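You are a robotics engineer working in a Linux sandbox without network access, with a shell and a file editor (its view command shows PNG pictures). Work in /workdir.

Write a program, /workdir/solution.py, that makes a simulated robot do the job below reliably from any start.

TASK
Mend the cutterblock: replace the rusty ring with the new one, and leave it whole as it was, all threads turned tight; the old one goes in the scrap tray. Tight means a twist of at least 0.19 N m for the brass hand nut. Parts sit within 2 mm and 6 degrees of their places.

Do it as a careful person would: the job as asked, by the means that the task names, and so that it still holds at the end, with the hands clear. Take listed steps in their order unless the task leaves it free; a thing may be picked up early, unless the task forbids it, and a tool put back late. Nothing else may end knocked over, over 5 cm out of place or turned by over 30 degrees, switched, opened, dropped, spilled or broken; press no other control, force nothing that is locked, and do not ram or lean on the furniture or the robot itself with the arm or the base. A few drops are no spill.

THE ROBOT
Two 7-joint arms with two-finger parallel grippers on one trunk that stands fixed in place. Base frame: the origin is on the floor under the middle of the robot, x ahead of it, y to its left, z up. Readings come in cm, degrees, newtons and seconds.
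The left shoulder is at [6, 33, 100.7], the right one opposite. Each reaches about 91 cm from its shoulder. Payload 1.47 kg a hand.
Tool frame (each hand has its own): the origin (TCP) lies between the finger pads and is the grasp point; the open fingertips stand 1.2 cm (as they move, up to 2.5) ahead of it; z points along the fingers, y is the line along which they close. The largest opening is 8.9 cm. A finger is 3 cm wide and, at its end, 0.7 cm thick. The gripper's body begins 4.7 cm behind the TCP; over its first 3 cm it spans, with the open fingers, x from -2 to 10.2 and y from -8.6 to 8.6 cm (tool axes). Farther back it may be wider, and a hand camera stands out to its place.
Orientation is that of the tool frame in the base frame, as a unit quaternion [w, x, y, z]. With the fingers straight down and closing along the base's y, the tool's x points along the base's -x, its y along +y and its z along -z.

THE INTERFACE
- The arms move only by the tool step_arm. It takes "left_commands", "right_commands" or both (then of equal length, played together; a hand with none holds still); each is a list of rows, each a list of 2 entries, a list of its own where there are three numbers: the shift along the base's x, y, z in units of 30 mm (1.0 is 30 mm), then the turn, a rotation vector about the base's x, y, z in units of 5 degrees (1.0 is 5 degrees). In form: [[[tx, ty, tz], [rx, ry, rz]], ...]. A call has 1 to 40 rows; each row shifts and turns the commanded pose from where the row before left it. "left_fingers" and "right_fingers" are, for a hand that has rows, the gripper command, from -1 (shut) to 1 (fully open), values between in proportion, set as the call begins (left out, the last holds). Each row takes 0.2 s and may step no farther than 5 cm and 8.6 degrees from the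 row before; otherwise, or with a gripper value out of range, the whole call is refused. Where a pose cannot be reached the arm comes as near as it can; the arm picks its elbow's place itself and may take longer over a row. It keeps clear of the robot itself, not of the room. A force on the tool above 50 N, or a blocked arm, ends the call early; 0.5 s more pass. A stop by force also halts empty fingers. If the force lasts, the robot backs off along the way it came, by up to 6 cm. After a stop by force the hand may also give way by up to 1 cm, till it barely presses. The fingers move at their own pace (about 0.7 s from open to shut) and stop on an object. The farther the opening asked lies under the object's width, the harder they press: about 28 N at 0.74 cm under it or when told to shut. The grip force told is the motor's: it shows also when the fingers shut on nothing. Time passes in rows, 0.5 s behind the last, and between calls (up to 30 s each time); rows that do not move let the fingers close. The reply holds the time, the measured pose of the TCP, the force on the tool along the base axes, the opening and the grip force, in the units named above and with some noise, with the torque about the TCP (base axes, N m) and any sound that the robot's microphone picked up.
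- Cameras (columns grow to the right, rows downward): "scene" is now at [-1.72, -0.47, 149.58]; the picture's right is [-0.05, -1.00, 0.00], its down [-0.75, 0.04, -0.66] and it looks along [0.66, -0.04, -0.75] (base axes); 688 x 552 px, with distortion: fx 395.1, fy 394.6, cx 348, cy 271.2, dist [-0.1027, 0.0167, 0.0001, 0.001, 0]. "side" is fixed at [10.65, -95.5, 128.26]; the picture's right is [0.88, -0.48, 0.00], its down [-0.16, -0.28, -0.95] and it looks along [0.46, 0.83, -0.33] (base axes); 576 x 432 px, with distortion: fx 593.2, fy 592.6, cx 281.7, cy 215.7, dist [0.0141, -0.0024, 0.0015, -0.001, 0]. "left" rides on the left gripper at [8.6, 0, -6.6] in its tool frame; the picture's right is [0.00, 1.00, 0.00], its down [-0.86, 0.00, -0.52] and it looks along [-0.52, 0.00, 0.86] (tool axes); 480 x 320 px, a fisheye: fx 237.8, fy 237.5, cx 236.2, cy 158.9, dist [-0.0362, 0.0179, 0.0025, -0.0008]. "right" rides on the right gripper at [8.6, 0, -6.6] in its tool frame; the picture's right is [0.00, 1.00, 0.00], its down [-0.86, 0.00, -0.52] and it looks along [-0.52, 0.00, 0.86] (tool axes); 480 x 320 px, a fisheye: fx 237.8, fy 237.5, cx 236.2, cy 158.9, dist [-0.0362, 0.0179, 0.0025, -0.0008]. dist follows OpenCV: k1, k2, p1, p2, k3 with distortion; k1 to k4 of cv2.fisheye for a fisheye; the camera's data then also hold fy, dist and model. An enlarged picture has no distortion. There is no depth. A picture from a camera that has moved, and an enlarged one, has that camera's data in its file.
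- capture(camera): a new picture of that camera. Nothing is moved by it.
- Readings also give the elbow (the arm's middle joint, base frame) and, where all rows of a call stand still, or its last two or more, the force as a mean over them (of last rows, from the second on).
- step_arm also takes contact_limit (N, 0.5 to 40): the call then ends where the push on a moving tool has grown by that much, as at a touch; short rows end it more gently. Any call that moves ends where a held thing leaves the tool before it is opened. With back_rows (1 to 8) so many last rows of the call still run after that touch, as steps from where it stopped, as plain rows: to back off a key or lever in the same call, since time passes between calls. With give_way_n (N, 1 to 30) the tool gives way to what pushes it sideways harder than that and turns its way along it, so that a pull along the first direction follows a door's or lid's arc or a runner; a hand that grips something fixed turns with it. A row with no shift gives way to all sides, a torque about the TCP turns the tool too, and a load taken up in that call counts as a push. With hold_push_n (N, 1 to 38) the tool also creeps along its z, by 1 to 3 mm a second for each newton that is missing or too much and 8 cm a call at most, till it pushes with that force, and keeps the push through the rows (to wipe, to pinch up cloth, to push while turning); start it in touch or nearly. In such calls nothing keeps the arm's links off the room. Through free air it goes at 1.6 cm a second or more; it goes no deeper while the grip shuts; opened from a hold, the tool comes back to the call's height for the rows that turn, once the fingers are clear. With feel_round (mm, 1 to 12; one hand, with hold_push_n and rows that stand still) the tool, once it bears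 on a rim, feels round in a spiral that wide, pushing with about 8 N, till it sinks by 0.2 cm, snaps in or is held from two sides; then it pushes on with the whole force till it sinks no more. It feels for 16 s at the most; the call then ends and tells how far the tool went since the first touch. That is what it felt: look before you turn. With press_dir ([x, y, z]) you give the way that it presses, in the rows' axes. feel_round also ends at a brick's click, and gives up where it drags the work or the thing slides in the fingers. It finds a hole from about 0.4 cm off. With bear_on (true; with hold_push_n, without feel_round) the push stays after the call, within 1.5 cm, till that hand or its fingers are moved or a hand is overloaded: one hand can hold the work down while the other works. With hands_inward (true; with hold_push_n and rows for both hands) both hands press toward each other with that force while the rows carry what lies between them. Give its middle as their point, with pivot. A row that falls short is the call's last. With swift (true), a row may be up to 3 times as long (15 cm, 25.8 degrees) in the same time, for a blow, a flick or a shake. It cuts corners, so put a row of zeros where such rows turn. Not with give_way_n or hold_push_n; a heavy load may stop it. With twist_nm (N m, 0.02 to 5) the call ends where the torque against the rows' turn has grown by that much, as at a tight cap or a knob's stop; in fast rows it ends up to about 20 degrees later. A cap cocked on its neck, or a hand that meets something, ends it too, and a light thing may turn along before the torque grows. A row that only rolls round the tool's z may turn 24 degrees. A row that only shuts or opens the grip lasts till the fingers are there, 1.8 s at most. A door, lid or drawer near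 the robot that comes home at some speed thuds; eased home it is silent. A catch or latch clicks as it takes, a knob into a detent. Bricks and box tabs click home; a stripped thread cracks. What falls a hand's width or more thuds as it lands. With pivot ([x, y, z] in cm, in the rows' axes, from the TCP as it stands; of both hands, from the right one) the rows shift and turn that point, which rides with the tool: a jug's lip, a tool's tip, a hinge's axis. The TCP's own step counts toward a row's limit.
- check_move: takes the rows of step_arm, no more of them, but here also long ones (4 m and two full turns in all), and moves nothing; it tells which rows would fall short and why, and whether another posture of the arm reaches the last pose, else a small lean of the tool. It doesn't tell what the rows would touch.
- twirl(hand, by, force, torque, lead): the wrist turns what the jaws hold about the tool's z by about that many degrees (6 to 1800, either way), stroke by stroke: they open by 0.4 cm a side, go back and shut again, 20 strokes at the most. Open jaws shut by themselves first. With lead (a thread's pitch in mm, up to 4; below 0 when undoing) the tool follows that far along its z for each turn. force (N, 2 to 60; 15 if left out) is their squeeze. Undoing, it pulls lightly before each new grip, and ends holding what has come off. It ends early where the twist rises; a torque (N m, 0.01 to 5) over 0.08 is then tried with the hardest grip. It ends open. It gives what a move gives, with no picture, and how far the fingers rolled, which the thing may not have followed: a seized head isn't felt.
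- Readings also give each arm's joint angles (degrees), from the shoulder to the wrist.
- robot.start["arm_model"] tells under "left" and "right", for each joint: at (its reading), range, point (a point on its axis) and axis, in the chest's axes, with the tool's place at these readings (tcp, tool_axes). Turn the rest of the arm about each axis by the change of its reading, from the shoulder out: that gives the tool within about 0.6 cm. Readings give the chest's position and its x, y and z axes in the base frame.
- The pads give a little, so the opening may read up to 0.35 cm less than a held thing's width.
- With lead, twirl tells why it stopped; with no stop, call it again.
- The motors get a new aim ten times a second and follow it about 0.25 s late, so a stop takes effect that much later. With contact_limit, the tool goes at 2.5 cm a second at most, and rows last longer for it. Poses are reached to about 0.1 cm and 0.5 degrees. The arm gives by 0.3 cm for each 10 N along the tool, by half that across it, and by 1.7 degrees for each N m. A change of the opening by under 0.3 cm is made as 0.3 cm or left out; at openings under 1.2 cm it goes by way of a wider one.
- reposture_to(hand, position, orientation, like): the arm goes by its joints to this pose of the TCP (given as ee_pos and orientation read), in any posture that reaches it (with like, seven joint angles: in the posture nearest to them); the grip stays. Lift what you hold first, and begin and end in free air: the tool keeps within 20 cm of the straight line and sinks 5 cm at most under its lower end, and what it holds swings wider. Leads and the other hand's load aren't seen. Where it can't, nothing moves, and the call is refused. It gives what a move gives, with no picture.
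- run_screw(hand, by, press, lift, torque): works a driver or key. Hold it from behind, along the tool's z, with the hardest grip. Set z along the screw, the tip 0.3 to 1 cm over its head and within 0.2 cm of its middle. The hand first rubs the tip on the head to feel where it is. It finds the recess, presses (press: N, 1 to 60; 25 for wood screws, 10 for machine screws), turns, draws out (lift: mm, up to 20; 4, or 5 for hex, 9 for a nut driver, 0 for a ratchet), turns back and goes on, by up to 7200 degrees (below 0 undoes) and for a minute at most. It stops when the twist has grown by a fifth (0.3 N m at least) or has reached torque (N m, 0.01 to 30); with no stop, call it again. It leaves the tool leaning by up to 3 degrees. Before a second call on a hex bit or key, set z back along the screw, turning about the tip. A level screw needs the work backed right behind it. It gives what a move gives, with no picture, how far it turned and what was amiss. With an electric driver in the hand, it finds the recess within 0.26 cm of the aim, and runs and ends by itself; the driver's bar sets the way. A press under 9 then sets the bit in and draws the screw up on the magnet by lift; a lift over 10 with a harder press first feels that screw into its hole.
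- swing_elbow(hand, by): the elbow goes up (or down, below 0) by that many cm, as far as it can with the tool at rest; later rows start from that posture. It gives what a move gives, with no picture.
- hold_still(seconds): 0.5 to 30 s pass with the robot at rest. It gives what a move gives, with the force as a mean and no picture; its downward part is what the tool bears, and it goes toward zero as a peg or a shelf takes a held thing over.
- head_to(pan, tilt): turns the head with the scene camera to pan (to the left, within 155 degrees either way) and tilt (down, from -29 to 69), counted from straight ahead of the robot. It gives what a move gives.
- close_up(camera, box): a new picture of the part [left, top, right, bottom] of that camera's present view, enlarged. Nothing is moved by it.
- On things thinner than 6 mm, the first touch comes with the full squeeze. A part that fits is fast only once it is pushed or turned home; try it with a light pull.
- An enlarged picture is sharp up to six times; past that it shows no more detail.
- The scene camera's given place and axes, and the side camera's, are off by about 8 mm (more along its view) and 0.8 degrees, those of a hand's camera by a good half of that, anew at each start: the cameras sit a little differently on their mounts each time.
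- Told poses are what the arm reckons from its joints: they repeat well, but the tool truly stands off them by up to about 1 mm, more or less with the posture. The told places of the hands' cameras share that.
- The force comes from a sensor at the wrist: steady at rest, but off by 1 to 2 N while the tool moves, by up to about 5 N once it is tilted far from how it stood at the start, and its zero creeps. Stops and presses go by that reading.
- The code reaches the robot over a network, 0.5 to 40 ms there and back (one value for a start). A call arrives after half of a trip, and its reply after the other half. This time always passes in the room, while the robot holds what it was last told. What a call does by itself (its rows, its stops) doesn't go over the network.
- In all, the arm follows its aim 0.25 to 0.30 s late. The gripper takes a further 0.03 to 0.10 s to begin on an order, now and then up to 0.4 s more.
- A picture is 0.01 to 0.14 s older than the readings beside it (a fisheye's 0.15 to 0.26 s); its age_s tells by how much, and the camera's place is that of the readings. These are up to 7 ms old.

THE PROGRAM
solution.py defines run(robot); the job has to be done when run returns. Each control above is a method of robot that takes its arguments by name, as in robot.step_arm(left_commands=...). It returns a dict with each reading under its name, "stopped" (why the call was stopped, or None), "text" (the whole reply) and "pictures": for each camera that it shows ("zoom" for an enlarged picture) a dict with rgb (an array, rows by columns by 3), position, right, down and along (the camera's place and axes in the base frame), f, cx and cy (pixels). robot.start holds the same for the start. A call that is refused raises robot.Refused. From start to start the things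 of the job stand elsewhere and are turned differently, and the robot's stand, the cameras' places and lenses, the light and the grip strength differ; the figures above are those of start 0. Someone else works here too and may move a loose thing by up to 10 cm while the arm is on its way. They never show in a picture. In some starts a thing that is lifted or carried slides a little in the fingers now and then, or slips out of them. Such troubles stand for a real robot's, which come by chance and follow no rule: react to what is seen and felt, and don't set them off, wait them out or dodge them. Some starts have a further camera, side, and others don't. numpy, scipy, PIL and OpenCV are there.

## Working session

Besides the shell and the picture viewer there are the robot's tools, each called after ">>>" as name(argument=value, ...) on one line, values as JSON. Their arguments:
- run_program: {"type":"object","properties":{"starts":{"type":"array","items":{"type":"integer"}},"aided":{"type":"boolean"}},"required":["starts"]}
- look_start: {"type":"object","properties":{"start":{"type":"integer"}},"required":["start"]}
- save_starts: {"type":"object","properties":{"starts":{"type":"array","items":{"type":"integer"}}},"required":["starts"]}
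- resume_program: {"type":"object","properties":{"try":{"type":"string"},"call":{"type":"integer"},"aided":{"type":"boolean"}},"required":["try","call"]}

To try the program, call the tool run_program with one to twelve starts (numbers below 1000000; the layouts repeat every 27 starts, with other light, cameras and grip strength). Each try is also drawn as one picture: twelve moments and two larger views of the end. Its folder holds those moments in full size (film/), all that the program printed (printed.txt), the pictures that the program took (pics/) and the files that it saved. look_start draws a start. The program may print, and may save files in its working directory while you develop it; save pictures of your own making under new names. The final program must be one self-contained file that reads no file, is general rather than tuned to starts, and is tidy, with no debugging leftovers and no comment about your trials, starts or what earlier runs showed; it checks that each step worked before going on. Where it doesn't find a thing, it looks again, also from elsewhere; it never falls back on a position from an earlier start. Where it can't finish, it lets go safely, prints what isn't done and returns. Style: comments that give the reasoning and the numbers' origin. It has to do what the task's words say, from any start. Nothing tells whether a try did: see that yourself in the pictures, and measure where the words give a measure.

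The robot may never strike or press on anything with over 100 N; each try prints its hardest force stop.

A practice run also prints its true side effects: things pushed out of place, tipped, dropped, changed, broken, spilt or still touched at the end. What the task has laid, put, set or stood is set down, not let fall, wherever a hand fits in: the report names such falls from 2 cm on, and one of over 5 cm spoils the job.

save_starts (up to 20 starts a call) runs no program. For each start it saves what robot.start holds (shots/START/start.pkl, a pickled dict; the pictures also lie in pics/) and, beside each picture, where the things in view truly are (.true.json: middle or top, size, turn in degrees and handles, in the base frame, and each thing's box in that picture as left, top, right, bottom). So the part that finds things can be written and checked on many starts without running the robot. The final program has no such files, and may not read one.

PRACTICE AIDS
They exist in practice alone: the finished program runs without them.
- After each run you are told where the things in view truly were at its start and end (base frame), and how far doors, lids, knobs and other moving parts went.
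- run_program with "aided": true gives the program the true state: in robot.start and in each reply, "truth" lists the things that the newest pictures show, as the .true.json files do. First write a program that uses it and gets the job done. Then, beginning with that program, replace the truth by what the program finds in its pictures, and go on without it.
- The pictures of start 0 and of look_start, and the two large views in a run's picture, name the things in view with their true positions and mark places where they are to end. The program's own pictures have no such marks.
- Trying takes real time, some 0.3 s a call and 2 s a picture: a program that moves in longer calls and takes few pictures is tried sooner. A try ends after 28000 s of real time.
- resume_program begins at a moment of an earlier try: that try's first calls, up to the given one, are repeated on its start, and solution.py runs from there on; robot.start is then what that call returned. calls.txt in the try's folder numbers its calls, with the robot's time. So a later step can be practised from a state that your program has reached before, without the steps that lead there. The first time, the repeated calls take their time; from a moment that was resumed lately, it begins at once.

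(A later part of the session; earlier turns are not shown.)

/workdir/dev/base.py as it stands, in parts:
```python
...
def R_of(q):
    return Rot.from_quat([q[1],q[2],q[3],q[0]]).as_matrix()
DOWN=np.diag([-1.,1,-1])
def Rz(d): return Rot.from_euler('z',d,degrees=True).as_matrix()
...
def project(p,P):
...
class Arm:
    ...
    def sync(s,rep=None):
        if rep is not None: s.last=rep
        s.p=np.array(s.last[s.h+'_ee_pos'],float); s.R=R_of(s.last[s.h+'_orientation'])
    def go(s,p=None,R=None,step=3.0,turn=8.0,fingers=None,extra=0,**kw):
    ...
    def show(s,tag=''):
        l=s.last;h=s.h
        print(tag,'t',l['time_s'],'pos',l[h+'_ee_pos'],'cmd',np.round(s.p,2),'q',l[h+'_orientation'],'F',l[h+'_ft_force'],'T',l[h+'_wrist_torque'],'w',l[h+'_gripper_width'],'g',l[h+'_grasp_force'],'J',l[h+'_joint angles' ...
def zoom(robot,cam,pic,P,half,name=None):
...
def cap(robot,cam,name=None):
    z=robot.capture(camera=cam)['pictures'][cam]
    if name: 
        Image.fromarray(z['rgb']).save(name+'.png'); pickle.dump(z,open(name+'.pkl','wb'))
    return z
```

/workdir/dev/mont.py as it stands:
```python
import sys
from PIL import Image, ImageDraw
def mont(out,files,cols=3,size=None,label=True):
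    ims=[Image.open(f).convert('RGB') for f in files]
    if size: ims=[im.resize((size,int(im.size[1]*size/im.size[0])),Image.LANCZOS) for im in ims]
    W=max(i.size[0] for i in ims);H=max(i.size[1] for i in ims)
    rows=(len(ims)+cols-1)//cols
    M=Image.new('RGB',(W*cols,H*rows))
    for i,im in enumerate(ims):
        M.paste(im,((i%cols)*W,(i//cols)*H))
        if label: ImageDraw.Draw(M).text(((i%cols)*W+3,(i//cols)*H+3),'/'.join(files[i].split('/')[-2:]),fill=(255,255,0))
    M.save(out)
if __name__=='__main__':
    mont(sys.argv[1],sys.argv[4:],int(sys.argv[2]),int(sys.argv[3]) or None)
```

```bash
cd /workdir/runs/004_start0; grep -E "touch|^ t" printed.txt | cut -c1-220; python3 ../../dev/mont.py ../../pics/m.png 3 0 s1z.png s2z.png s3z.png l1.png l1z.png l2z.png
```

```text
 t 5.7 pos [58.07, 32.09, 85.01] cmd [58. 32. 85.] q [0.002, -0.342, 0.94, 0.0] F [0.3, -0.4, 0.0] T [0.05, 0.03, 0.01] w 8.88 g 0.0 J [48.1, 27.1, -51.6, 113.7, 26.9, 51.8, -157.6] stop None
touch 8.9 t 13.6 pos [58.06, 32.06, 75.23] cmd [58.06 32.06 75.23] q [0.0, -0.342, 0.94, 0.001] F [0.3, -0.1, 0.3] T [0.02, 0.03, 0.0] w 8.88 g 0.2 J [40.4, 37.7, -41.3, 114.7, 37.4, 41.6, -164.2] stop None
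touch 7.5 t 21.0 pos [58.01, 31.97, 75.76] cmd [58.01 31.97 75.76] q [0.0, -0.341, 0.94, 0.0] F [0.2, -0.3, 0.4] T [0.03, 0.02, 0.0] w 7.48 g 0.0 J [40.3, 36.7, -41.1, 115.0, 36.1, 41.7, -163.3] stop None
touch 6.5 t 27.9 pos [57.99, 32.01, 76.02] cmd [57.99 32.01 76.02] q [0.0, -0.341, 0.94, 0.0] F [0.4, -0.2, 0.4] T [0.04, 0.06, -0.01] w 6.47 g 0.3 J [40.0, 36.1, -40.8, 115.1, 35.3, 41.7, -162.9] stop None
touch 5.4 t 34.3 pos [57.97, 32.0, 76.27] cmd [57.97 32.   76.27] q [0.001, -0.341, 0.94, 0.0] F [0.3, -0.1, -0.3] T [0.02, 0.04, 0.01] w 5.4 g 0.1 J [39.8, 35.6, -40.7, 115.2, 34.6, 41.7, -162.5] stop None
touch 4.6 t 40.3 pos [58.0, 32.05, 76.36] cmd [58.   32.05 76.36] q [0.0, -0.342, 0.94, 0.0] F [0.0, -0.1, 0.0] T [0.01, 0.01, 0.0] w 4.59 g 0.1 J [39.5, 35.3, -40.4, 115.2, 34.2, 41.7, -162.2] stop None
touch 4.0 t 46.2 pos [58.02, 31.99, 76.42] cmd [58.02 31.99 76.42] q [0.001, -0.342, 0.94, 0.0] F [0.3, -0.1, 0.0] T [0.02, 0.04, 0.0] w 4.0 g 0.1 J [39.3, 35.1, -40.1, 115.2, 33.8, 41.7, -161.9] stop None
touch 2.0 t 51.9 pos [57.99, 31.97, 76.54] cmd [57.99 31.97 76.54] q [0.0, -0.342, 0.94, 0.0] F [0.0, -0.1, -0.1] T [0.02, 0.0, 0.0] w 1.99 g 0.0 J [39.1, 34.8, -39.9, 115.3, 33.4, 41.7, -161.6] stop None
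touch 0.0 t 57.8 pos [57.98, 31.97, 76.45] cmd [57.98 31.97 76.45] q [0.0, -0.341, 0.94, 0.0] F [0.5, -0.3, 0.6] T [0.01, 0.03, 0.01] w 0.0 g 22.4 J [38.8, 34.8, -39.6, 115.3, 33.2, 41.5, -161.5] stop None
 t 62.3 pos [69.53, 17.02, 94.97] cmd [69.5 17.  95. ] q [0.002, 0.708, -0.706, 0.001] F [0.1, -0.3, -0.2] T [0.04, 0.02, 0.0] w 8.88 g 0.0 J [39.1, 47.6, -46.0, 61.8, 32.6, 82.4, -90.5] stop None
 t 63.2 pos [69.47, 17.01, 89.92] cmd [69.5 17.  89.9] q [0.002, 0.708, -0.706, 0.001] F [0.1, -0.1, 0.2] T [0.01, 0.01, 0.0] w 5.49 g 0.1 J [41.6, 49.7, -46.8, 68.3, 35.2, 75.8, -92.6] stop None
```

View /workdir/pics/m.png

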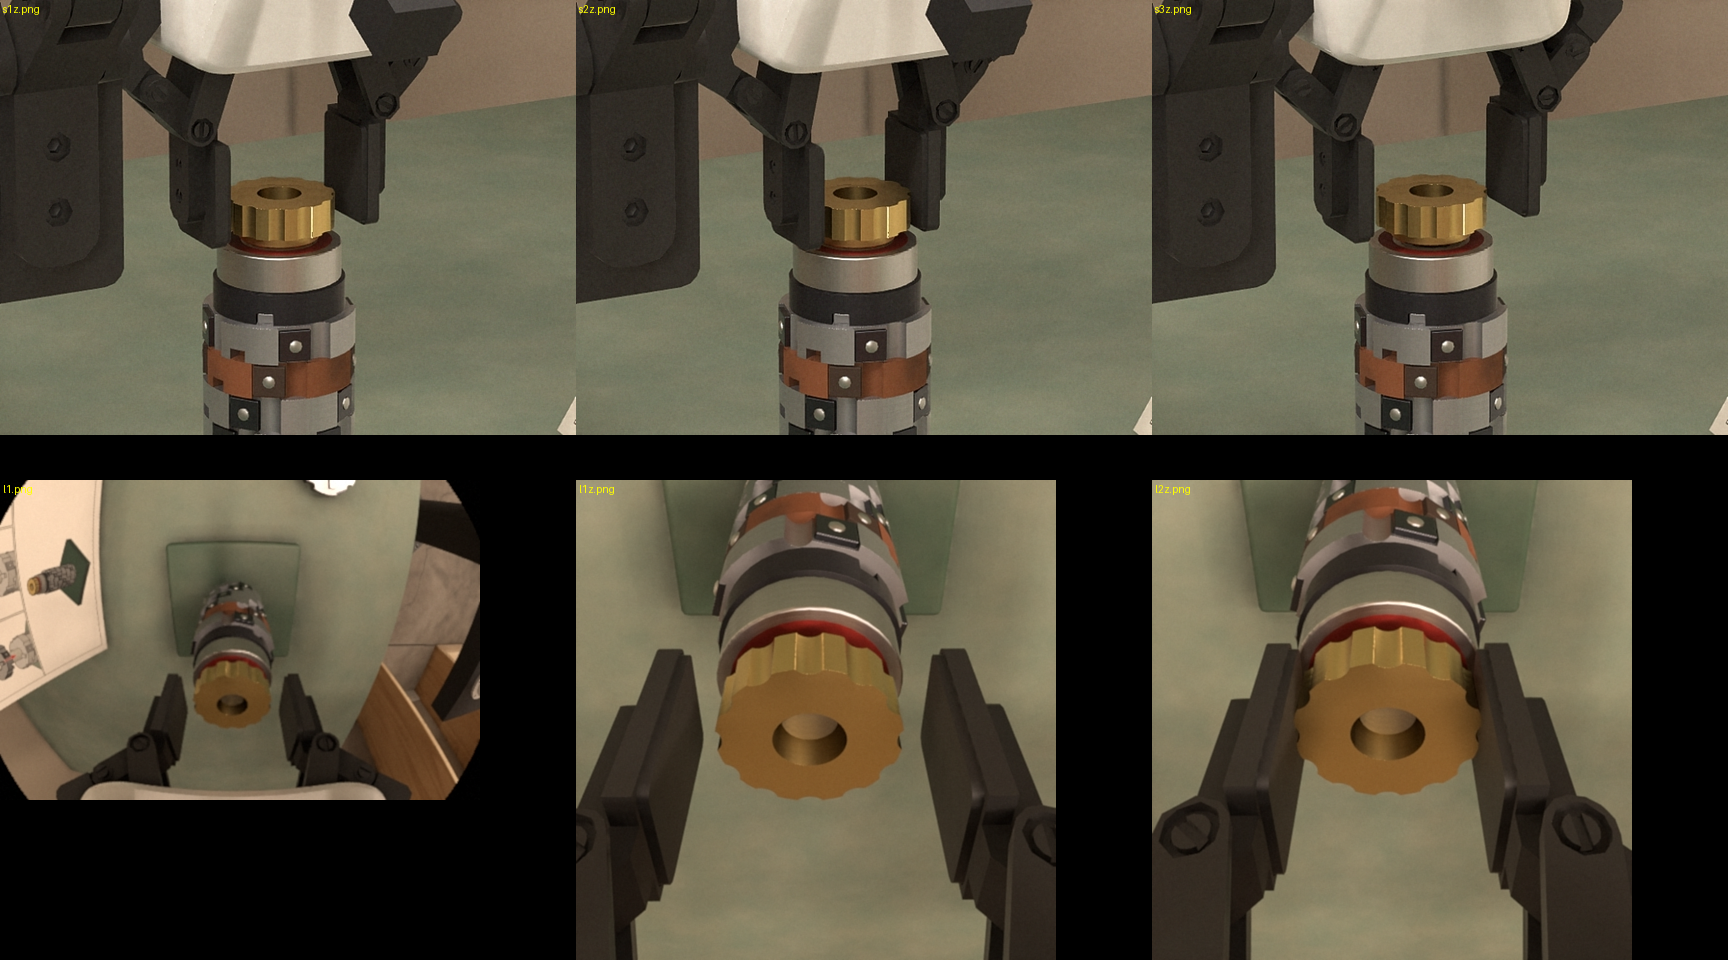

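```bash
cd /workdir; cat >> dev/base.py <<'EOF'
def ext(w): return float(np.interp(w,[0,2,4,4.6,5.4,6.5,7.5,8.9],[2.45,2.54,2.42,2.36,2.25,2.02,1.76,1.23]))
def fw(w): return float(np.clip(w/8.9*2-1,-1,1))
def truth(robot,names=('nut','bearing','collar','ring'),cam='side',zmin=81.5):
    p=robot.capture(camera=cam)
    print('   TRUE',[(t['name'],t['centre'],t['yaw'],t['tilt']) for t in p.get('truth',[]) if 'centre' in t and any(n in t['name'] for n in names) and not (76.5<t['centre'][2]<zmin and t['name']=='ring')])
EOF
cat dev/base.py > solution.py; cat >> solution.py <<'EOF'
def run(robot):
    st=robot.start
    C=np.array([69.5,17,88.]); N=np.array([60.5,2.2,75])
    L=Arm(robot,'left'); Rr=Arm(robot,'right')
    sd=st['pictures']['side']
    Rr.go([35,-35,109])
    L.go([69.5,17,95],Rz(90)@DOWN);L.show()
    for i in range(3):
        L.last=robot.hold_still(seconds=1); L.show('still')
    for i in range(3):
        L.go(); L.show('zero')
    for i in range(6):
        L.go(L.p+[0.02,0,0]); L.show('0.2mm')
    L.go([69.5,17,89.95],fingers=fw(5.5));L.show()
    p=cap(robot,'left','l1')
    for i in range(6):
        r=robot.twirl(hand='left',by=-360,force=40,lead=-2); L.sync(r); L.show('twirl'); print(r['text'].split('head pan')[1]); truth(robot,['nut'])
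        if r['left_grasp_force']>5: break
    zoom(robot,'side',sd,C,48,'s1z')
    zoom(robot,'left',p,C,90,'l1z')
    L.go(L.p+[0,0,3],step=0.5); L.show(); truth(robot,['nut'])
    zoom(robot,'side',sd,C,48,'s2z')
    zoom(robot,'left',p,C,90,'l2z')
EOF
```

```text
(no output)
```

>>> run_program(starts=[0], aided=true)

```text
start 0: the program ran to its end; ended at 229 s after 34 calls; force stops 0; side effects: none; picture: runs/005_start0/film.png
truly, at the start (base frame, cm): ring middle [69.5, 17.0, 77.1], turned -70.0 degrees; ring middle [69.5, 17.0, 78.5], turned -50.0 degrees; ring middle [69.5, 17.0, 79.9], turned -30.0 degrees; ring middle [69.5, 17.0, 81.3], turned -10.0 degrees; ring middle [60.5, 2.2, 74.9], turned 75.0 degrees; ring middle [69.5, 17.0, 84.1], turned 30.0 degrees; top collar middle [69.5, 17.0, 85.2], turned 50.0 degrees; guide bearing middle [69.5, 17.0, 86.5], turned -90.0 degrees; brass hand nut middle [69.5, 17.0, 88.1], turned -90.0 degrees; rusty ring middle [69.5, 17.0, 82.7], turned 10.0 degrees; scrap tray top [63.0, -11.3, 74.4], turned -111.0 degrees; scrap tray middle [63.0, -11.3, 75.2], turned -111.0 degrees
truly, at the end (base frame, cm): ring middle [69.5, 17.0, 77.1], turned -70.0 degrees; ring middle [69.5, 17.0, 78.5], turned -50.0 degrees; ring middle [69.5, 17.0, 79.9], turned -30.0 degrees; ring middle [69.5, 17.0, 81.3], turned -10.0 degrees; ring middle [60.5, 2.2, 74.9], turned 75.0 degrees; ring middle [69.5, 17.0, 84.1], turned 30.0 degrees; top collar middle [69.5, 17.0, 85.2], turned 50.0 degrees; guide bearing middle [69.5, 17.0, 86.5], turned -90.0 degrees; brass hand nut middle [69.5, 17.0, 89.2], turned -91.0 degrees; rusty ring middle [69.5, 17.0, 82.7], turned 10.0 degrees; scrap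 tray top [63.0, -11.3, 74.4], turned -111.0 degrees; setting stand middle [69.5, 17.0, 81.2], turned -90.0 degrees; leaflet middle [92.5, 0.8, 87.3], turned -98.0 degrees; scrap tray middle [63.0, -11.3, 75.2], turned -111.0 degrees; grooved post middle [58.5, -55.5, 82.3], turned -90.0 degrees; grooved post middle [58.5, -60.5, 82.3], turned 0.0 degrees
705, 0.709, -0.002] F [0.1, 0.0, 0.0] T [0.0, 0.01, 0.01] w 8.88 g 0.0 J [37.1, 45.9, -41.2, 62.3, 28.8, 80.9, -89.4] stop None
 t 19.2 pos [69.47, 17.04, 90.0] cmd [69.5  17.   89.95] q [0.001, -0.705, 0.709, -0.002] F [0.2, -0.2, 0.0] T [0.03, 0.02, -0.01] w 5.49 g 0.0 J [39.5, 47.6, -42.1, 69.1, 31.1, 74.0, -91.4] stop None
twirl t 52.4 pos [69.54, 17.07, 90.19] cmd [69.54 17.07 90.19] q [-0.004, 0.713, 0.701, 0.001] F [0.2, -0.1, 0.1] T [0.01, 0.03, 0.0] w 6.16 g 0.2 J [41.8, 50.2, -47.7, 67.4, 35.4, 76.7, 86.3] stop None
, tilt: [-3.1, 48.8]
fingers rolled: -360.0
strokes: 4
   TRUE [('brass hand nut', [69.5, 17.0, 88.3], -90.0, 0)]
twirl t 87.0 pos [69.54, 17.13, 90.36] cmd [69.54 17.13 90.36] q [-0.007, 0.712, 0.702, 0.001] F [0.2, 0.1, 0.1] T [-0.01, 0.02, 0.0] w 6.16 g 0.1 J [33.4, 45.3, -31.7, 67.4, 22.4, 73.8, 92.3] stop None
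, tilt: [-3.1, 48.8]
fingers rolled: -360.0
strokes: 3
   TRUE [('brass hand nut', [69.5, 17.0, 88.5], -90.0, 0)]
twirl t 121.7 pos [69.57, 17.06, 90.61] cmd [69.57 17.06 90.61] q [-0.008, 0.714, 0.7, -0.003] F [0.1, 0.1, -0.2] T [-0.01, 0.01, 0.01] w 6.16 g 0.2 J [28.0, 43.6, -22.6, 66.8, 15.8, 73.5, 95.2] stop None
, tilt: [-3.1, 48.8]
fingers rolled: -360.0
strokes: 3
   TRUE [('brass hand nut', [69.5, 17.0, 88.7], -91.0, 0)]
twirl t 156.4 pos [69.56, 17.04, 90.75] cmd [69.56 17.04 90.75] q [-0.006, 0.711, 0.703, -0.001] F [0.3, -0.1, 0.1] T [0.02, 0.04, -0.01] w 6.16 g 0.1 J [25.3, 42.5, -18.0, 67.3, 12.4, 72.6, 97.3] stop None
, tilt: [-3.1, 48.8]
fingers rolled: -360.0
strokes: 3
   TRUE [('brass hand nut', [69.5, 17.0, 88.9], -90.0, 0)]
twirl t 191.1 pos [69.55, 17.06, 90.99] cmd [69.55 17.06 90.99] q [-0.006, 0.713, 0.701, -0.003] F [0.1, 0.2, -0.1] T [-0.03, 0.01, -0.01] w 6.16 g 0.1 J [23.6, 42.2, -15.3, 66.9, 10.6, 72.9, 98.0] stop None
, tilt: [-3.1, 48.8]
fingers rolled: -360.0
strokes: 3
   TRUE [('brass hand nut', [69.5, 17.0, 89.1], -91.0, 0)]
twirl t 226.4 pos [69.58, 17.05, 91.28] cmd [69.58 17.05 91.28] q [-0.006, 0.714, 0.7, -0.004] F [0.4, 0.1, -0.1] T [-0.02, 0.05, 0.01] w 6.19 g 0.1 J [22.6, 42.1, -13.9, 66.4, 9.8, 73.4, 98.2] stop None
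, tilt: [-3.1, 48.8]
fingers rolled: -360.0
strokes: 3
   TRUE [('brass hand nut', [69.5, 17.0, 89.2], -91.0, 0)]
 t 228.5 pos [69.54, 17.02, 94.33] cmd [69.58 17.05 94.28] q [-0.006, 0.714, 0.7, -0.004] F [0.2, -0.1, -0.2] T [0.01, 0.03, 0.0] w 6.19 g 0.2 J [22.3, 41.6, -14.0, 62.2, 9.5, 78.0, 98.5] stop None
   TRUE [('brass hand nut', [69.5, 17.0, 89.2], -91.0, 0)]
```

```bash
cd /workdir/runs/005_start0; cat printed.txt | cut -c1-260; tail -8 calls.txt; python3 ../../dev/mont.py ../../pics/m.png 4 0 s1z.png s2z.png l1z.png l2z.png
```

```text
 t 6.3 pos [69.48, 16.99, 95.13] cmd [69.5 17.  95. ] q [0.001, -0.706, 0.708, -0.002] F [0.1, 0.1, 0.0] T [-0.01, 0.01, 0.0] w 8.88 g 0.0 J [37.3, 45.6, -41.4, 62.6, 28.7, 80.8, -89.4] stop None
still t 7.8 pos [69.47, 16.98, 95.14] cmd [69.5 17.  95. ] q [0.001, -0.705, 0.709, -0.002] F [-0.1, 0.1, 0.1] T [-0.01, -0.01, 0.0] w 8.88 g 0.0 J [37.3, 45.6, -41.4, 62.6, 28.7, 80.9, -89.4] stop None
still t 9.3 pos [69.47, 16.98, 95.14] cmd [69.5 17.  95. ] q [0.001, -0.706, 0.708, -0.002] F [0.1, -0.1, 0.0] T [0.01, 0.01, 0.0] w 8.88 g 0.1 J [37.3, 45.6, -41.4, 62.6, 28.7, 80.9, -89.4] stop None
still t 10.8 pos [69.47, 16.98, 95.14] cmd [69.5 17.  95. ] q [0.001, -0.706, 0.708, -0.002] F [0.0, -0.1, 0.1] T [0.0, 0.01, 0.0] w 8.88 g 0.1 J [37.3, 45.6, -41.4, 62.6, 28.7, 80.9, -89.4] stop None
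zero t 12.3 pos [69.46, 16.96, 95.03] cmd [69.5 17.  95. ] q [0.001, -0.705, 0.709, -0.002] F [0.0, 0.0, -0.2] T [0.0, 0.01, 0.0] w 8.88 g 0.1 J [37.4, 45.6, -41.3, 62.8, 28.7, 80.7, -89.4] stop None
zero t 13.1 pos [69.46, 16.97, 95.02] cmd [69.5 17.  95. ] q [0.001, -0.706, 0.708, -0.002] F [0.1, 0.0, -0.1] T [-0.01, 0.02, 0.01] w 8.88 g 0.1 J [37.4, 45.6, -41.3, 62.8, 28.7, 80.7, -89.4] stop None
zero t 13.8 pos [69.46, 16.97, 95.03] cmd [69.5 17.  95. ] q [0.001, -0.705, 0.709, -0.002] F [0.0, 0.2, 0.0] T [-0.02, 0.0, 0.01] w 8.88 g 0.0 J [37.4, 45.6, -41.3, 62.8, 28.7, 80.7, -89.4] stop None
0.2mm t 14.5 pos [69.46, 16.97, 95.03] cmd [69.52 17.   95.  ] q [0.001, -0.705, 0.709, -0.002] F [0.1, 0.0, 0.1] T [0.0, 0.01, 0.01] w 8.88 g 0.0 J [37.4, 45.6, -41.3, 62.8, 28.7, 80.7, -89.4] stop None
0.2mm t 15.2 pos [69.46, 16.97, 95.03] cmd [69.54 17.   95.  ] q [0.001, -0.706, 0.708, -0.002] F [0.1, 0.0, -0.1] T [0.0, 0.01, 0.01] w 8.88 g 0.1 J [37.4, 45.6, -41.3, 62.8, 28.7, 80.7, -89.4] stop None
0.2mm t 16.0 pos [69.58, 16.98, 95.02] cmd [69.56 17.   95.  ] q [0.001, -0.705, 0.709, -0.002] F [0.2, -0.1, 0.0] T [0.01, 0.02, 0.01] w 8.88 g 0.0 J [37.1, 45.9, -41.2, 62.3, 28.8, 80.9, -89.4] stop None
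0.2mm t 16.7 pos [69.57, 16.99, 95.01] cmd [69.58 17.   95.  ] q [0.001, -0.706, 0.708, -0.002] F [0.1, 0.0, 0.1] T [0.0, 0.01, 0.0] w 8.88 g 0.1 J [37.1, 45.9, -41.2, 62.3, 28.8, 80.9, -89.4] stop None
0.2mm t 17.4 pos [69.57, 16.98, 95.02] cmd [69.6 17.  95. ] q [0.001, -0.706, 0.708, -0.002] F [0.2, -0.1, 0.0] T [0.0, 0.03, 0.01] w 8.88 g 0.1 J [37.1, 45.9, -41.2, 62.3, 28.8, 80.9, -89.4] stop None
0.2mm t 18.2 pos [69.57, 16.98, 95.02] cmd [69.62 17.   95.  ] q [0.001, -0.705, 0.709, -0.002] F [0.1, 0.0, 0.0] T [0.0, 0.01, 0.01] w 8.88 g 0.0 J [37.1, 45.9, -41.2, 62.3, 28.8, 80.9, -89.4] stop None
 t 19.2 pos [69.47, 17.04, 90.0] cmd [69.5  17.   89.95] q [0.001, -0.705, 0.709, -0.002] F [0.2, -0.2, 0.0] T [0.03, 0.02, -0.01] w 5.49 g 0.0 J [39.5, 47.6, -42.1, 69.1, 31.1, 74.0, -91.4] stop None
twirl t 52.4 pos [69.54, 17.07, 90.19] cmd [69.54 17.07 90.19] q [-0.004, 0.713, 0.701, 0.001] F [0.2, -0.1, 0.1] T [0.01, 0.03, 0.0] w 6.16 g 0.2 J [41.8, 50.2, -47.7, 67.4, 35.4, 76.7, 86.3] stop None
, tilt: [-3.1, 48.8]
fingers rolled: -360.0
strokes: 4
   TRUE [('brass hand nut', [69.5, 17.0, 88.3], -90.0, 0)]
twirl t 87.0 pos [69.54, 17.13, 90.36] cmd [69.54 17.13 90.36] q [-0.007, 0.712, 0.702, 0.001] F [0.2, 0.1, 0.1] T [-0.01, 0.02, 0.0] w 6.16 g 0.1 J [33.4, 45.3, -31.7, 67.4, 22.4, 73.8, 92.3] stop None
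, tilt: [-3.1, 48.8]
fingers rolled: -360.0
strokes: 3
   TRUE [('brass hand nut', [69.5, 17.0, 88.5], -90.0, 0)]
twirl t 121.7 pos [69.57, 17.06, 90.61] cmd [69.57 17.06 90.61] q [-0.008, 0.714, 0.7, -0.003] F [0.1, 0.1, -0.2] T [-0.01, 0.01, 0.01] w 6.16 g 0.2 J [28.0, 43.6, -22.6, 66.8, 15.8, 73.5, 95.2] stop None
, tilt: [-3.1, 48.8]
fingers rolled: -360.0
strokes: 3
   TRUE [('brass hand nut', [69.5, 17.0, 88.7], -91.0, 0)]
twirl t 156.4 pos [69.56, 17.04, 90.75] cmd [69.56 17.04 90.75] q [-0.006, 0.711, 0.703, -0.001] F [0.3, -0.1, 0.1] T [0.02, 0.04, -0.01] w 6.16 g 0.1 J [25.3, 42.5, -18.0, 67.3, 12.4, 72.6, 97.3] stop None
, tilt: [-3.1, 48.8]
fingers rolled: -360.0
strokes: 3
   TRUE [('brass hand nut', [69.5, 17.0, 88.9], -90.0, 0)]
twirl t 191.1 pos [69.55, 17.06, 90.99] cmd [69.55 17.06 90.99] q [-0.006, 0.713, 0.701, -0.003] F [0.1, 0.2, -0.1] T [-0.03, 0.01, -0.01] w 6.16 g 0.1 J [23.6, 42.2, -15.3, 66.9, 10.6, 72.9, 98.0] stop None
, tilt: [-3.1, 48.8]
fingers rolled: -360.0
strokes: 3
   TRUE [('brass hand nut', [69.5, 17.0, 89.1], -91.0, 0)]
twirl t 226.4 pos [69.58, 17.05, 91.28] cmd [69.58 17.05 91.28] q [-0.006, 0.714, 0.7, -0.004] F [0.4, 0.1, -0.1] T [-0.02, 0.05, 0.01] w 6.19 g 0.1 J [22.6, 42.1, -13.9, 66.4, 9.8, 73.4, 98.2] stop None
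, tilt: [-3.1, 48.8]
fingers rolled: -360.0
strokes: 3
   TRUE [('brass hand nut', [69.5, 17.0, 89.2], -91.0, 0)]
 t 228.5 pos [69.54, 17.02, 94.33] cmd [69.58 17.05 94.28] q [-0.006, 0.714, 0.7, -0.004] F [0.2, -0.1, -0.2] T [0.01, 0.03, 0.0] w 6.19 g 0.2 J [22.3, 41.6, -14.0, 62.2, 9.5, 78.0, 98.5] stop None
   TRUE [('brass hand nut', [69.5, 17.0, 89.2], -91.0, 0)]
27 226.4 s twirl
28 226.4 s capture
29 226.4 s close_up
30 226.6 s close_up
31 228.5 s step_arm
32 228.5 s capture
33 228.6 s close_up
34 228.8 s close_up
```

View /workdir/pics/m.png

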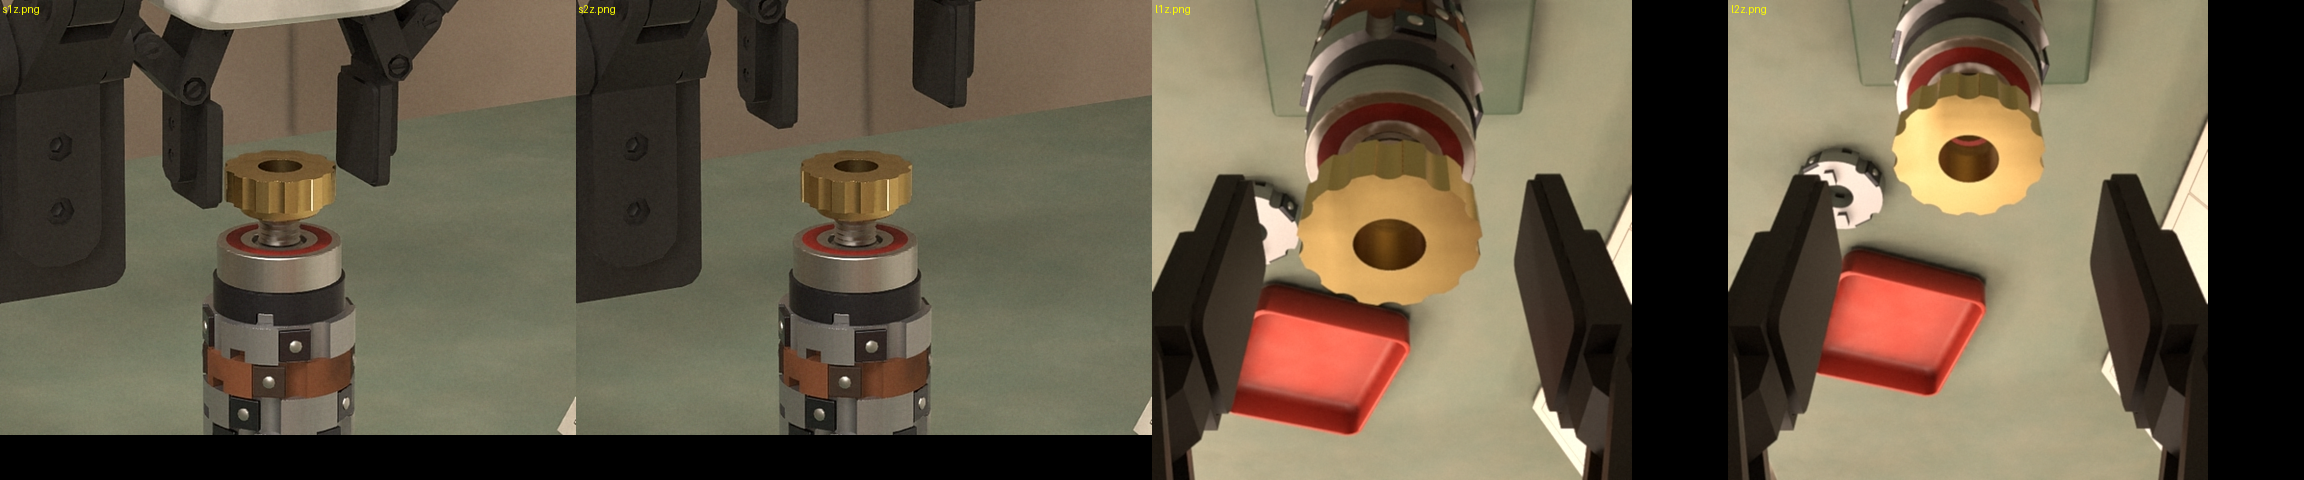

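```bash
cd /workdir; cat dev/base.py > solution.py; cat >> solution.py <<'EOF'
def run(robot):
    st=robot.start
    C=np.array([69.5,17,88.]); N=np.array([60.5,2.2,75])
    L=Arm(robot,'left')
    sd=cap(robot,'side'); p=cap(robot,'left')
    L.go([69.5,17,91.1],Rz(270)@DOWN); L.show()
    r=robot.twirl(hand='left',by=-360,force=20,lead=-2); L.sync(r); L.show('twirl'); print(r['text'].split('head pan')[1]); truth(robot,['nut'])
    if r['left_grasp_force']<5: L.go(fingers=-1,extra=3); L.show()
    zoom(robot,'side',sd,C,48,'s1z')
    L.go(L.p+[0,0,3],step=0.3,contact_limit=8); L.show(); truth(robot,['nut'])
    zoom(robot,'side',sd,C,48,'s2z')
    p=cap(robot,'left'); zoom(robot,'left',p,C,90,'l2z')
EOF
```

```text
(no output)
```

>>> resume_program(try="005_start0", call=27, aided=true)

```text
start 0: the program ran to its end; ended at 267 s after 12 calls; force stops 0; side effects: sh nut is still touched; picture: runs/006_start0/film.png
truly, at the start (base frame, cm): ring middle [69.5, 17.0, 77.1], turned -70.0 degrees; ring middle [69.5, 17.0, 78.5], turned -50.0 degrees; ring middle [69.5, 17.0, 79.9], turned -30.0 degrees; ring middle [69.5, 17.0, 81.3], turned -10.0 degrees; ring middle [60.5, 2.2, 74.9], turned 75.0 degrees; ring middle [69.5, 17.0, 84.1], turned 30.0 degrees; top collar middle [69.5, 17.0, 85.2], turned 50.0 degrees; guide bearing middle [69.5, 17.0, 86.5], turned -90.0 degrees; brass hand nut middle [69.5, 17.0, 88.1], turned -90.0 degrees; rusty ring middle [69.5, 17.0, 82.7], turned 10.0 degrees; scrap tray top [63.0, -11.3, 74.4], turned -111.0 degrees; scrap tray middle [63.0, -11.3, 75.2], turned -111.0 degrees
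truly, at the end (base frame, cm): ring middle [69.5, 17.0, 77.1], turned -70.0 degrees; ring middle [69.5, 17.0, 78.5], turned -50.0 degrees; ring middle [69.5, 17.0, 79.9], turned -30.0 degrees; ring middle [69.5, 17.0, 81.3], turned -10.0 degrees; ring middle [60.5, 2.2, 74.9], turned 75.0 degrees; ring middle [69.5, 17.0, 84.1], turned 30.0 degrees; top collar middle [69.5, 17.0, 85.2], turned 50.0 degrees; guide bearing middle [69.5, 17.0, 86.5], turned -90.0 degrees; brass hand nut middle [69.5, 17.0, 92.2], turned -90.0 degrees; rusty ring middle [69.5, 17.0, 82.7], turned 10.0 degrees; scrap tray top [63.0, -11.3, 74.4], turned -111.0 degrees; setting stand middle [69.5, 17.0, 81.2], turned -90.0 degrees; leaflet middle [92.5, 0.8, 87.3], turned -98.0 degrees; scrap tray middle [63.0, -11.3, 75.2], turned -111.0 degrees; grooved post middle [58.5, -55.5, 82.3], turned -90.0 degrees; grooved post middle [58.5, -60.5, 82.3], turned 0.0 degrees
 t 227.4 pos [69.48, 16.95, 91.15] cmd [69.5 17.  91.1] q [0.001, 0.705, 0.709, 0.001] F [0.3, 0.0, 0.1] T [0.0, 0.04, 0.0] w 6.19 g 0.1 J [23.3, 40.8, -14.3, 69.0, 9.8, 71.1, 99.5] stop None
twirl t 262.6 pos [69.53, 17.14, 91.31] cmd [69.53 17.14 91.31] q [0.001, 0.703, 0.711, 0.001] F [0.2, 0.2, 0.0] T [-0.03, 0.01, 0.0] w 6.19 g 0.1 J [22.7, 40.8, -13.6, 68.7, 9.3, 71.4, 100.0] stop None
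, tilt: [-3.1, 48.8]
fingers rolled: -360.0
strokes: 3
   TRUE [('brass hand nut', [69.5, 17.0, 89.2], -90.0, 0)]
 t 264.1 pos [69.53, 17.15, 91.31] cmd [69.53 17.14 91.31] q [0.001, 0.703, 0.711, 0.001] F [0.1, 0.1, 0.0] T [-0.03, 0.02, 0.01] w 4.12 g 28.1 J [22.7, 40.8, -13.6, 68.7, 9.3, 71.4, 100.0] stop None
 t 266.9 pos [69.5, 17.15, 94.32] cmd [69.53 17.14 94.31] q [0.001, 0.703, 0.711, 0.001] F [0.1, 0.2, -1.6] T [-0.02, 0.0, -0.01] w 4.12 g 27.4 J [22.4, 40.2, -13.7, 64.7, 9.0, 76.0, 100.3] stop None
   TRUE [('brass hand nut', [69.5, 17.0, 92.2], -90.0, 0)]
```

```bash
cd /workdir/runs/006*; cat printed.txt | cut -c1-260; tail -8 calls.txt; python3 ../../dev/mont.py ../../pics/m.png 4 0 s1z.png s2z.png l2z.png
```

```text
 t 227.4 pos [69.48, 16.95, 91.15] cmd [69.5 17.  91.1] q [0.001, 0.705, 0.709, 0.001] F [0.3, 0.0, 0.1] T [0.0, 0.04, 0.0] w 6.19 g 0.1 J [23.3, 40.8, -14.3, 69.0, 9.8, 71.1, 99.5] stop None
twirl t 262.6 pos [69.53, 17.14, 91.31] cmd [69.53 17.14 91.31] q [0.001, 0.703, 0.711, 0.001] F [0.2, 0.2, 0.0] T [-0.03, 0.01, 0.0] w 6.19 g 0.1 J [22.7, 40.8, -13.6, 68.7, 9.3, 71.4, 100.0] stop None
, tilt: [-3.1, 48.8]
fingers rolled: -360.0
strokes: 3
   TRUE [('brass hand nut', [69.5, 17.0, 89.2], -90.0, 0)]
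 t 264.1 pos [69.53, 17.15, 91.31] cmd [69.53 17.14 91.31] q [0.001, 0.703, 0.711, 0.001] F [0.1, 0.1, 0.0] T [-0.03, 0.02, 0.01] w 4.12 g 28.1 J [22.7, 40.8, -13.6, 68.7, 9.3, 71.4, 100.0] stop None
 t 266.9 pos [69.5, 17.15, 94.32] cmd [69.53 17.14 94.31] q [0.001, 0.703, 0.711, 0.001] F [0.1, 0.2, -1.6] T [-0.02, 0.0, -0.01] w 4.12 g 27.4 J [22.4, 40.2, -13.7, 64.7, 9.0, 76.0, 100.3] stop None
   TRUE [('brass hand nut', [69.5, 17.0, 92.2], -90.0, 0)]
32 262.6 s capture
33 264.1 s step_arm
34 264.1 s close_up
35 266.9 s step_arm
36 266.9 s capture
37 266.9 s close_up
38 267.2 s capture
39 267.2 s close_up
```

View /workdir/pics/m.png

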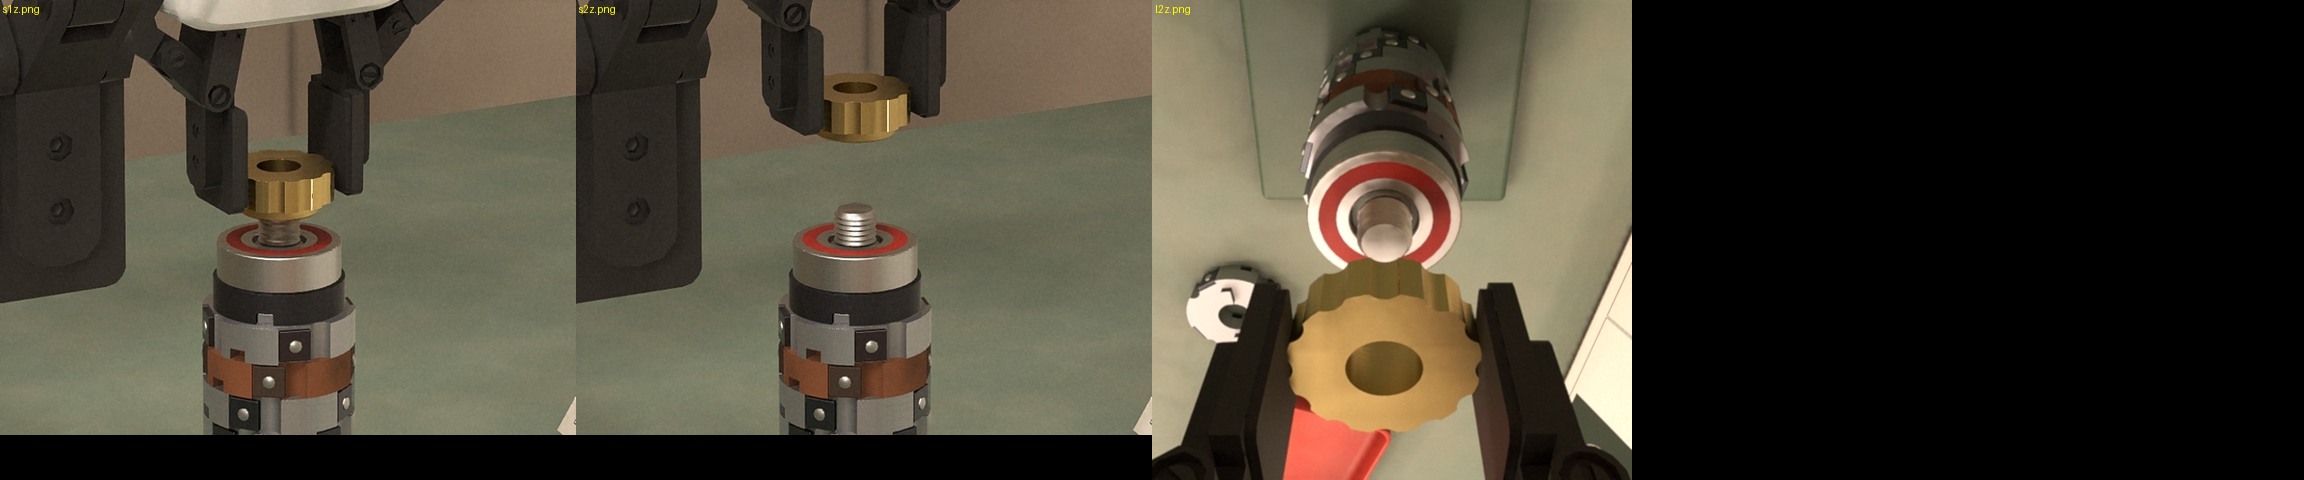

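```bash
cd /workdir; cat dev/base.py > solution.py; cat >> solution.py <<'EOF'
AX=np.array([69.5,17.])
def run(robot):
    L=Arm(robot,'left')
    sd=cap(robot,'side'); p=cap(robot,'left')
    def hand(name):
        z=robot.close_up(camera='left',box=[156,130,316,290])['pictures']['zoom']
        Image.fromarray(z['rgb']).save(name+'.png'); z['tool']=(L.last['left_ee_pos'],L.last['left_orientation']); pickle.dump(z,open(name+'.pkl','wb'))
    def look(name,P,half=60):
        q=dict(p); R=R_of(L.last['left_orientation']); T=np.array(L.last['left_ee_pos'])
        q['position']=T+R@[8.66,0,-6.6]; q['right']=R@[0,1,0]; q['down']=R@[-.856,0,-.517]; q['along']=R@[-.517,0,.856]
        u,v=project(q,P)[0]; u=np.clip(u,half,480-half); v=np.clip(v,half,320-half)
        z=robot.close_up(camera='left',box=[u-half,v-half,u+half,v+half])['pictures']['zoom']
        Image.fromarray(z['rgb']).save(name+'.png'); z['tool']=(L.last['left_ee_pos'],L.last['left_orientation']); pickle.dump(z,open(name+'.pkl','wb'))
    def O(y): return Rz(y)@DOWN
    def at(xy,z): return [xy[0],xy[1],z]
    def park(xy,z,yaw,w,zs=93):
        L.go(at(xy,zs),O(yaw),step=4.9,turn=8.5)
        L.go(at(xy,z+0.4),step=4.9)
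        L.go(at(xy,z-0.4),step=0.1,contact_limit=3); L.show('park')
        L.go(fingers=fw(w+1.2)); L.show('open')
        L.go(L.p+[0,0,3.5])
    spots={'nut':(58,40),'bearing':(57,30),'collar':(67,35),'top':(55,20)}
    L.go(at(AX,91.1),O(270)); L.go(fingers=-1); L.show('grip')
    L.go(at(AX,93.5)); L.show('nut up'); hand('h_nut')
    r=robot.step_arm(left_commands=[[[0,0,0],[0,0,-4.5]]]*8); L.last=r; L.R=O(90); L.show('rolled')
    park(spots['nut'],76.7,90,4.1); look('t_nut',at(spots['nut'],75.7))
    parts=[('bearing',85.8,1.4,4.6,50),('collar',84.6,1.2,4.9,50),('top',83.2,1.4,5.4,50),('rusty',81.8,1.4,5.4,30)]
    for name,bot,h,w,yaw in parts:
        z=bot+0.25+ext(w)
        L.go(at(L.p,93),step=4.9); L.go(at(AX,93),O(yaw),step=4.9,turn=8.5,fingers=fw(w+1.3)); look('a_'+name,at(AX,bot+h))
        L.go(at(AX,z),step=2); L.show('at '+name)
        L.go(fingers=-1); L.show('grip '+name)
        L.go(at(AX,z+89.4-bot),step=1); L.show('lifted '+name); hand('h_'+name)
        zoom(robot,'side',sd,at(AX,87),48,'s_'+name)
        if name!='rusty':
            park(spots[name],z-bot+74,yaw,w); look('t_'+name,at(spots[name],74+h))
        else:
            park((63,-11.3),z-bot+74.4,69,w); look('t_'+name,(63,-11.3,75.8),90)
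    truth(robot)
    L.go(at(L.p,93),step=4.9); L.go(at(AX,92),O(30),step=4.9,turn=8.5); look('a_bare',at(AX,82),70)
    L.go(at((60.5,2.2),92),O(95),step=4.9,turn=8.5); L.go(at((60.5,2.2),80),step=4.9); look('t_new',(60.5,2.2,75.4))
    L.go(at((60.5,2.2),76.5)); L.go(fingers=-1); L.show('new grip')
    L.go(at(L.p,92),step=4.9); L.go(at(AX,92),O(30),step=4.9,turn=8.5); L.show('over'); hand('h_new'); look('h_new2',at(AX,85),100)
    truth(robot)
EOF
```

```text
(no output)
```

>>> resume_program(try="005_start0", call=27, aided=true)

```text
start 0: the program ran to its end; ended at 319 s after 83 calls; force stops 0; side effects: sh ring4 is still touched; picture: runs/007_start0/film.png
truly, at the start (base frame, cm): ring middle [69.5, 17.0, 77.1], turned -70.0 degrees; ring middle [69.5, 17.0, 78.5], turned -50.0 degrees; ring middle [69.5, 17.0, 79.9], turned -30.0 degrees; ring middle [69.5, 17.0, 81.3], turned -10.0 degrees; ring middle [60.5, 2.2, 74.9], turned 75.0 degrees; ring middle [69.5, 17.0, 84.1], turned 30.0 degrees; top collar middle [69.5, 17.0, 85.2], turned 50.0 degrees; guide bearing middle [69.5, 17.0, 86.5], turned -90.0 degrees; brass hand nut middle [69.5, 17.0, 88.1], turned -90.0 degrees; rusty ring middle [69.5, 17.0, 82.7], turned 10.0 degrees; scrap tray top [63.0, -11.3, 74.4], turned -111.0 degrees; scrap tray middle [63.0, -11.3, 75.2], turned -111.0 degrees
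truly, at the end (base frame, cm): ring middle [69.5, 17.0, 77.1], turned -70.0 degrees; ring middle [69.5, 17.0, 78.5], turned -50.0 degrees; ring middle [69.5, 17.0, 79.9], turned -30.0 degrees; ring middle [69.5, 17.0, 81.3], turned -10.0 degrees; ring middle [69.3, 17.0, 90.4], turned 10.0 degrees; ring middle [55.0, 20.0, 74.9], turned 28.0 degrees; top collar middle [67.1, 35.0, 74.6], turned 50.0 degrees; guide bearing middle [57.1, 30.1, 74.7], turned -89.0 degrees; brass hand nut middle [58.0, 39.9, 74.8], turned 89.0 degrees; rusty ring middle [64.0, -7.0, 76.5], turned 37.0 degrees; scrap tray top [63.1, -11.3, 74.4], turned -111.0 degrees; setting stand middle [69.5, 17.0, 81.2], turned -90.0 degrees; leaflet middle [92.5, 0.8, 87.3], turned -98.0 degrees; scrap tray middle [63.1, -11.3, 75.2], turned -111.0 degrees; grooved post middle [58.5, -55.5, 82.3], turned -90.0 degrees; grooved post middle [58.5, -60.5, 82.3], turned 0.0 degrees
: the force on the tool changed by as much as was asked; the commanded pose now lies on the row's line, as far along as the tool got
open t 285.8 pos [55.03, 19.95, 77.04] cmd [54.91 19.95 77.04] q [-0.001, -0.422, 0.906, 0.0] F [-0.1, 0.1, -0.2] T [-0.01, -0.02, 0.0] w 6.69 g 0.2 J [-7.3, 26.7, 22.6, 119.4, -16.6, 36.9, -103.4] stop None
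at rusty t 292.7 pos [69.63, 17.1, 84.33] cmd [69.5 17.  84.3] q [0.003, -0.261, 0.965, -0.003] F [0.1, 0.1, -0.4] T [-0.01, 0.0, -0.01] w 6.69 g 0.0 J [-2.8, 46.2, 25.2, 74.2, -19.9, 63.4, -125.4] stop None
grip rusty t 294.9 pos [69.55, 17.07, 84.3] cmd [69.5 17.  84.3] q [0.002, -0.261, 0.965, -0.003] F [-0.4, 1.3, 0.0] T [-0.03, 0.01, 0.0] w 5.71 g 27.7 J [-2.8, 46.2, 25.2, 74.4, -19.9, 63.4, -125.4] stop None
lifted rusty t 297.0 pos [69.59, 16.98, 91.9] cmd [69.5 17.  91.9] q [0.002, -0.26, 0.965, -0.003] F [0.1, 0.1, -2.3] T [-0.02, 0.0, 0.01] w 5.71 g 27.5 J [-2.2, 42.6, 26.4, 67.6, -18.1, 73.3, -126.7] stop None
park t 302.2 pos [64.12, -6.83, 78.64] cmd [64.12 -6.83 78.64] q [0.001, -0.522, 0.853, 0.002] F [-1.0, -0.2, 0.5] T [0.02, 0.11, 0.04] w 5.68 g 27.6 J [26.2, 63.8, 18.1, 50.1, -17.7, 68.5, -75.9] stop stopped in row 4 (left hand): the force on the tool changed by as much as was asked; the commanded pose now lies on the row's line, as far along as the tool got
open t 303.1 pos [64.13, -6.62, 78.71] cmd [64.12 -6.83 78.64] q [0.002, -0.523, 0.853, -0.001] F [0.3, 0.5, 0.7] T [-0.06, 0.03, 0.0] w 6.69 g 0.1 J [25.6, 62.7, 18.2, 52.2, -17.7, 67.2, -75.8] stop None
   TRUE [('ring', [60.5, 2.2, 74.9], 75.0, 0), ('ring', [55.0, 20.0, 74.9], 28.0, 0), ('top collar', [67.1, 35.0, 74.6], 50.0, 0), ('guide bearing', [57.1, 30.1, 74.7], -89.0, 0), ('brass hand nut', [58.0, 39.9, 74.8], 89.0, 0), ('rusty ring', [64.0, -7.0, 76.5], 37.0, 29)]
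new grip t 314.8 pos [60.51, 2.36, 76.44] cmd [60.5  2.2 76.5] q [-0.001, 0.738, -0.675, 0.002] F [0.5, -0.3, -0.2] T [0.01, 0.01, 0.0] w 5.71 g 27.8 J [17.7, 45.1, 14.9, 87.6, -14.1, 48.9, -47.2] stop None
over t 318.4 pos [69.45, 17.15, 91.97] cmd [69.5 17.  92. ] q [-0.002, -0.259, 0.966, -0.004] F [0.1, 0.0, -2.3] T [0.0, 0.02, 0.0] w 5.71 g 27.6 J [-2.0, 42.4, 25.6, 67.6, -17.2, 73.6, -127.5] stop None
   TRUE [('ring', [69.3, 17.0, 90.4], 10.0, 0), ('ring', [55.0, 20.0, 74.9], 28.0, 0), ('top collar', [67.1, 35.0, 74.6], 50.0, 0), ('guide bearing', [57.1, 30.1, 74.7], -89.0, 0), ('brass hand nut', [58.0, 39.9, 74.8], 89.0, 0), ('rusty ring', [64.0, -7.0, 76.5], 37.0, 29)]
```

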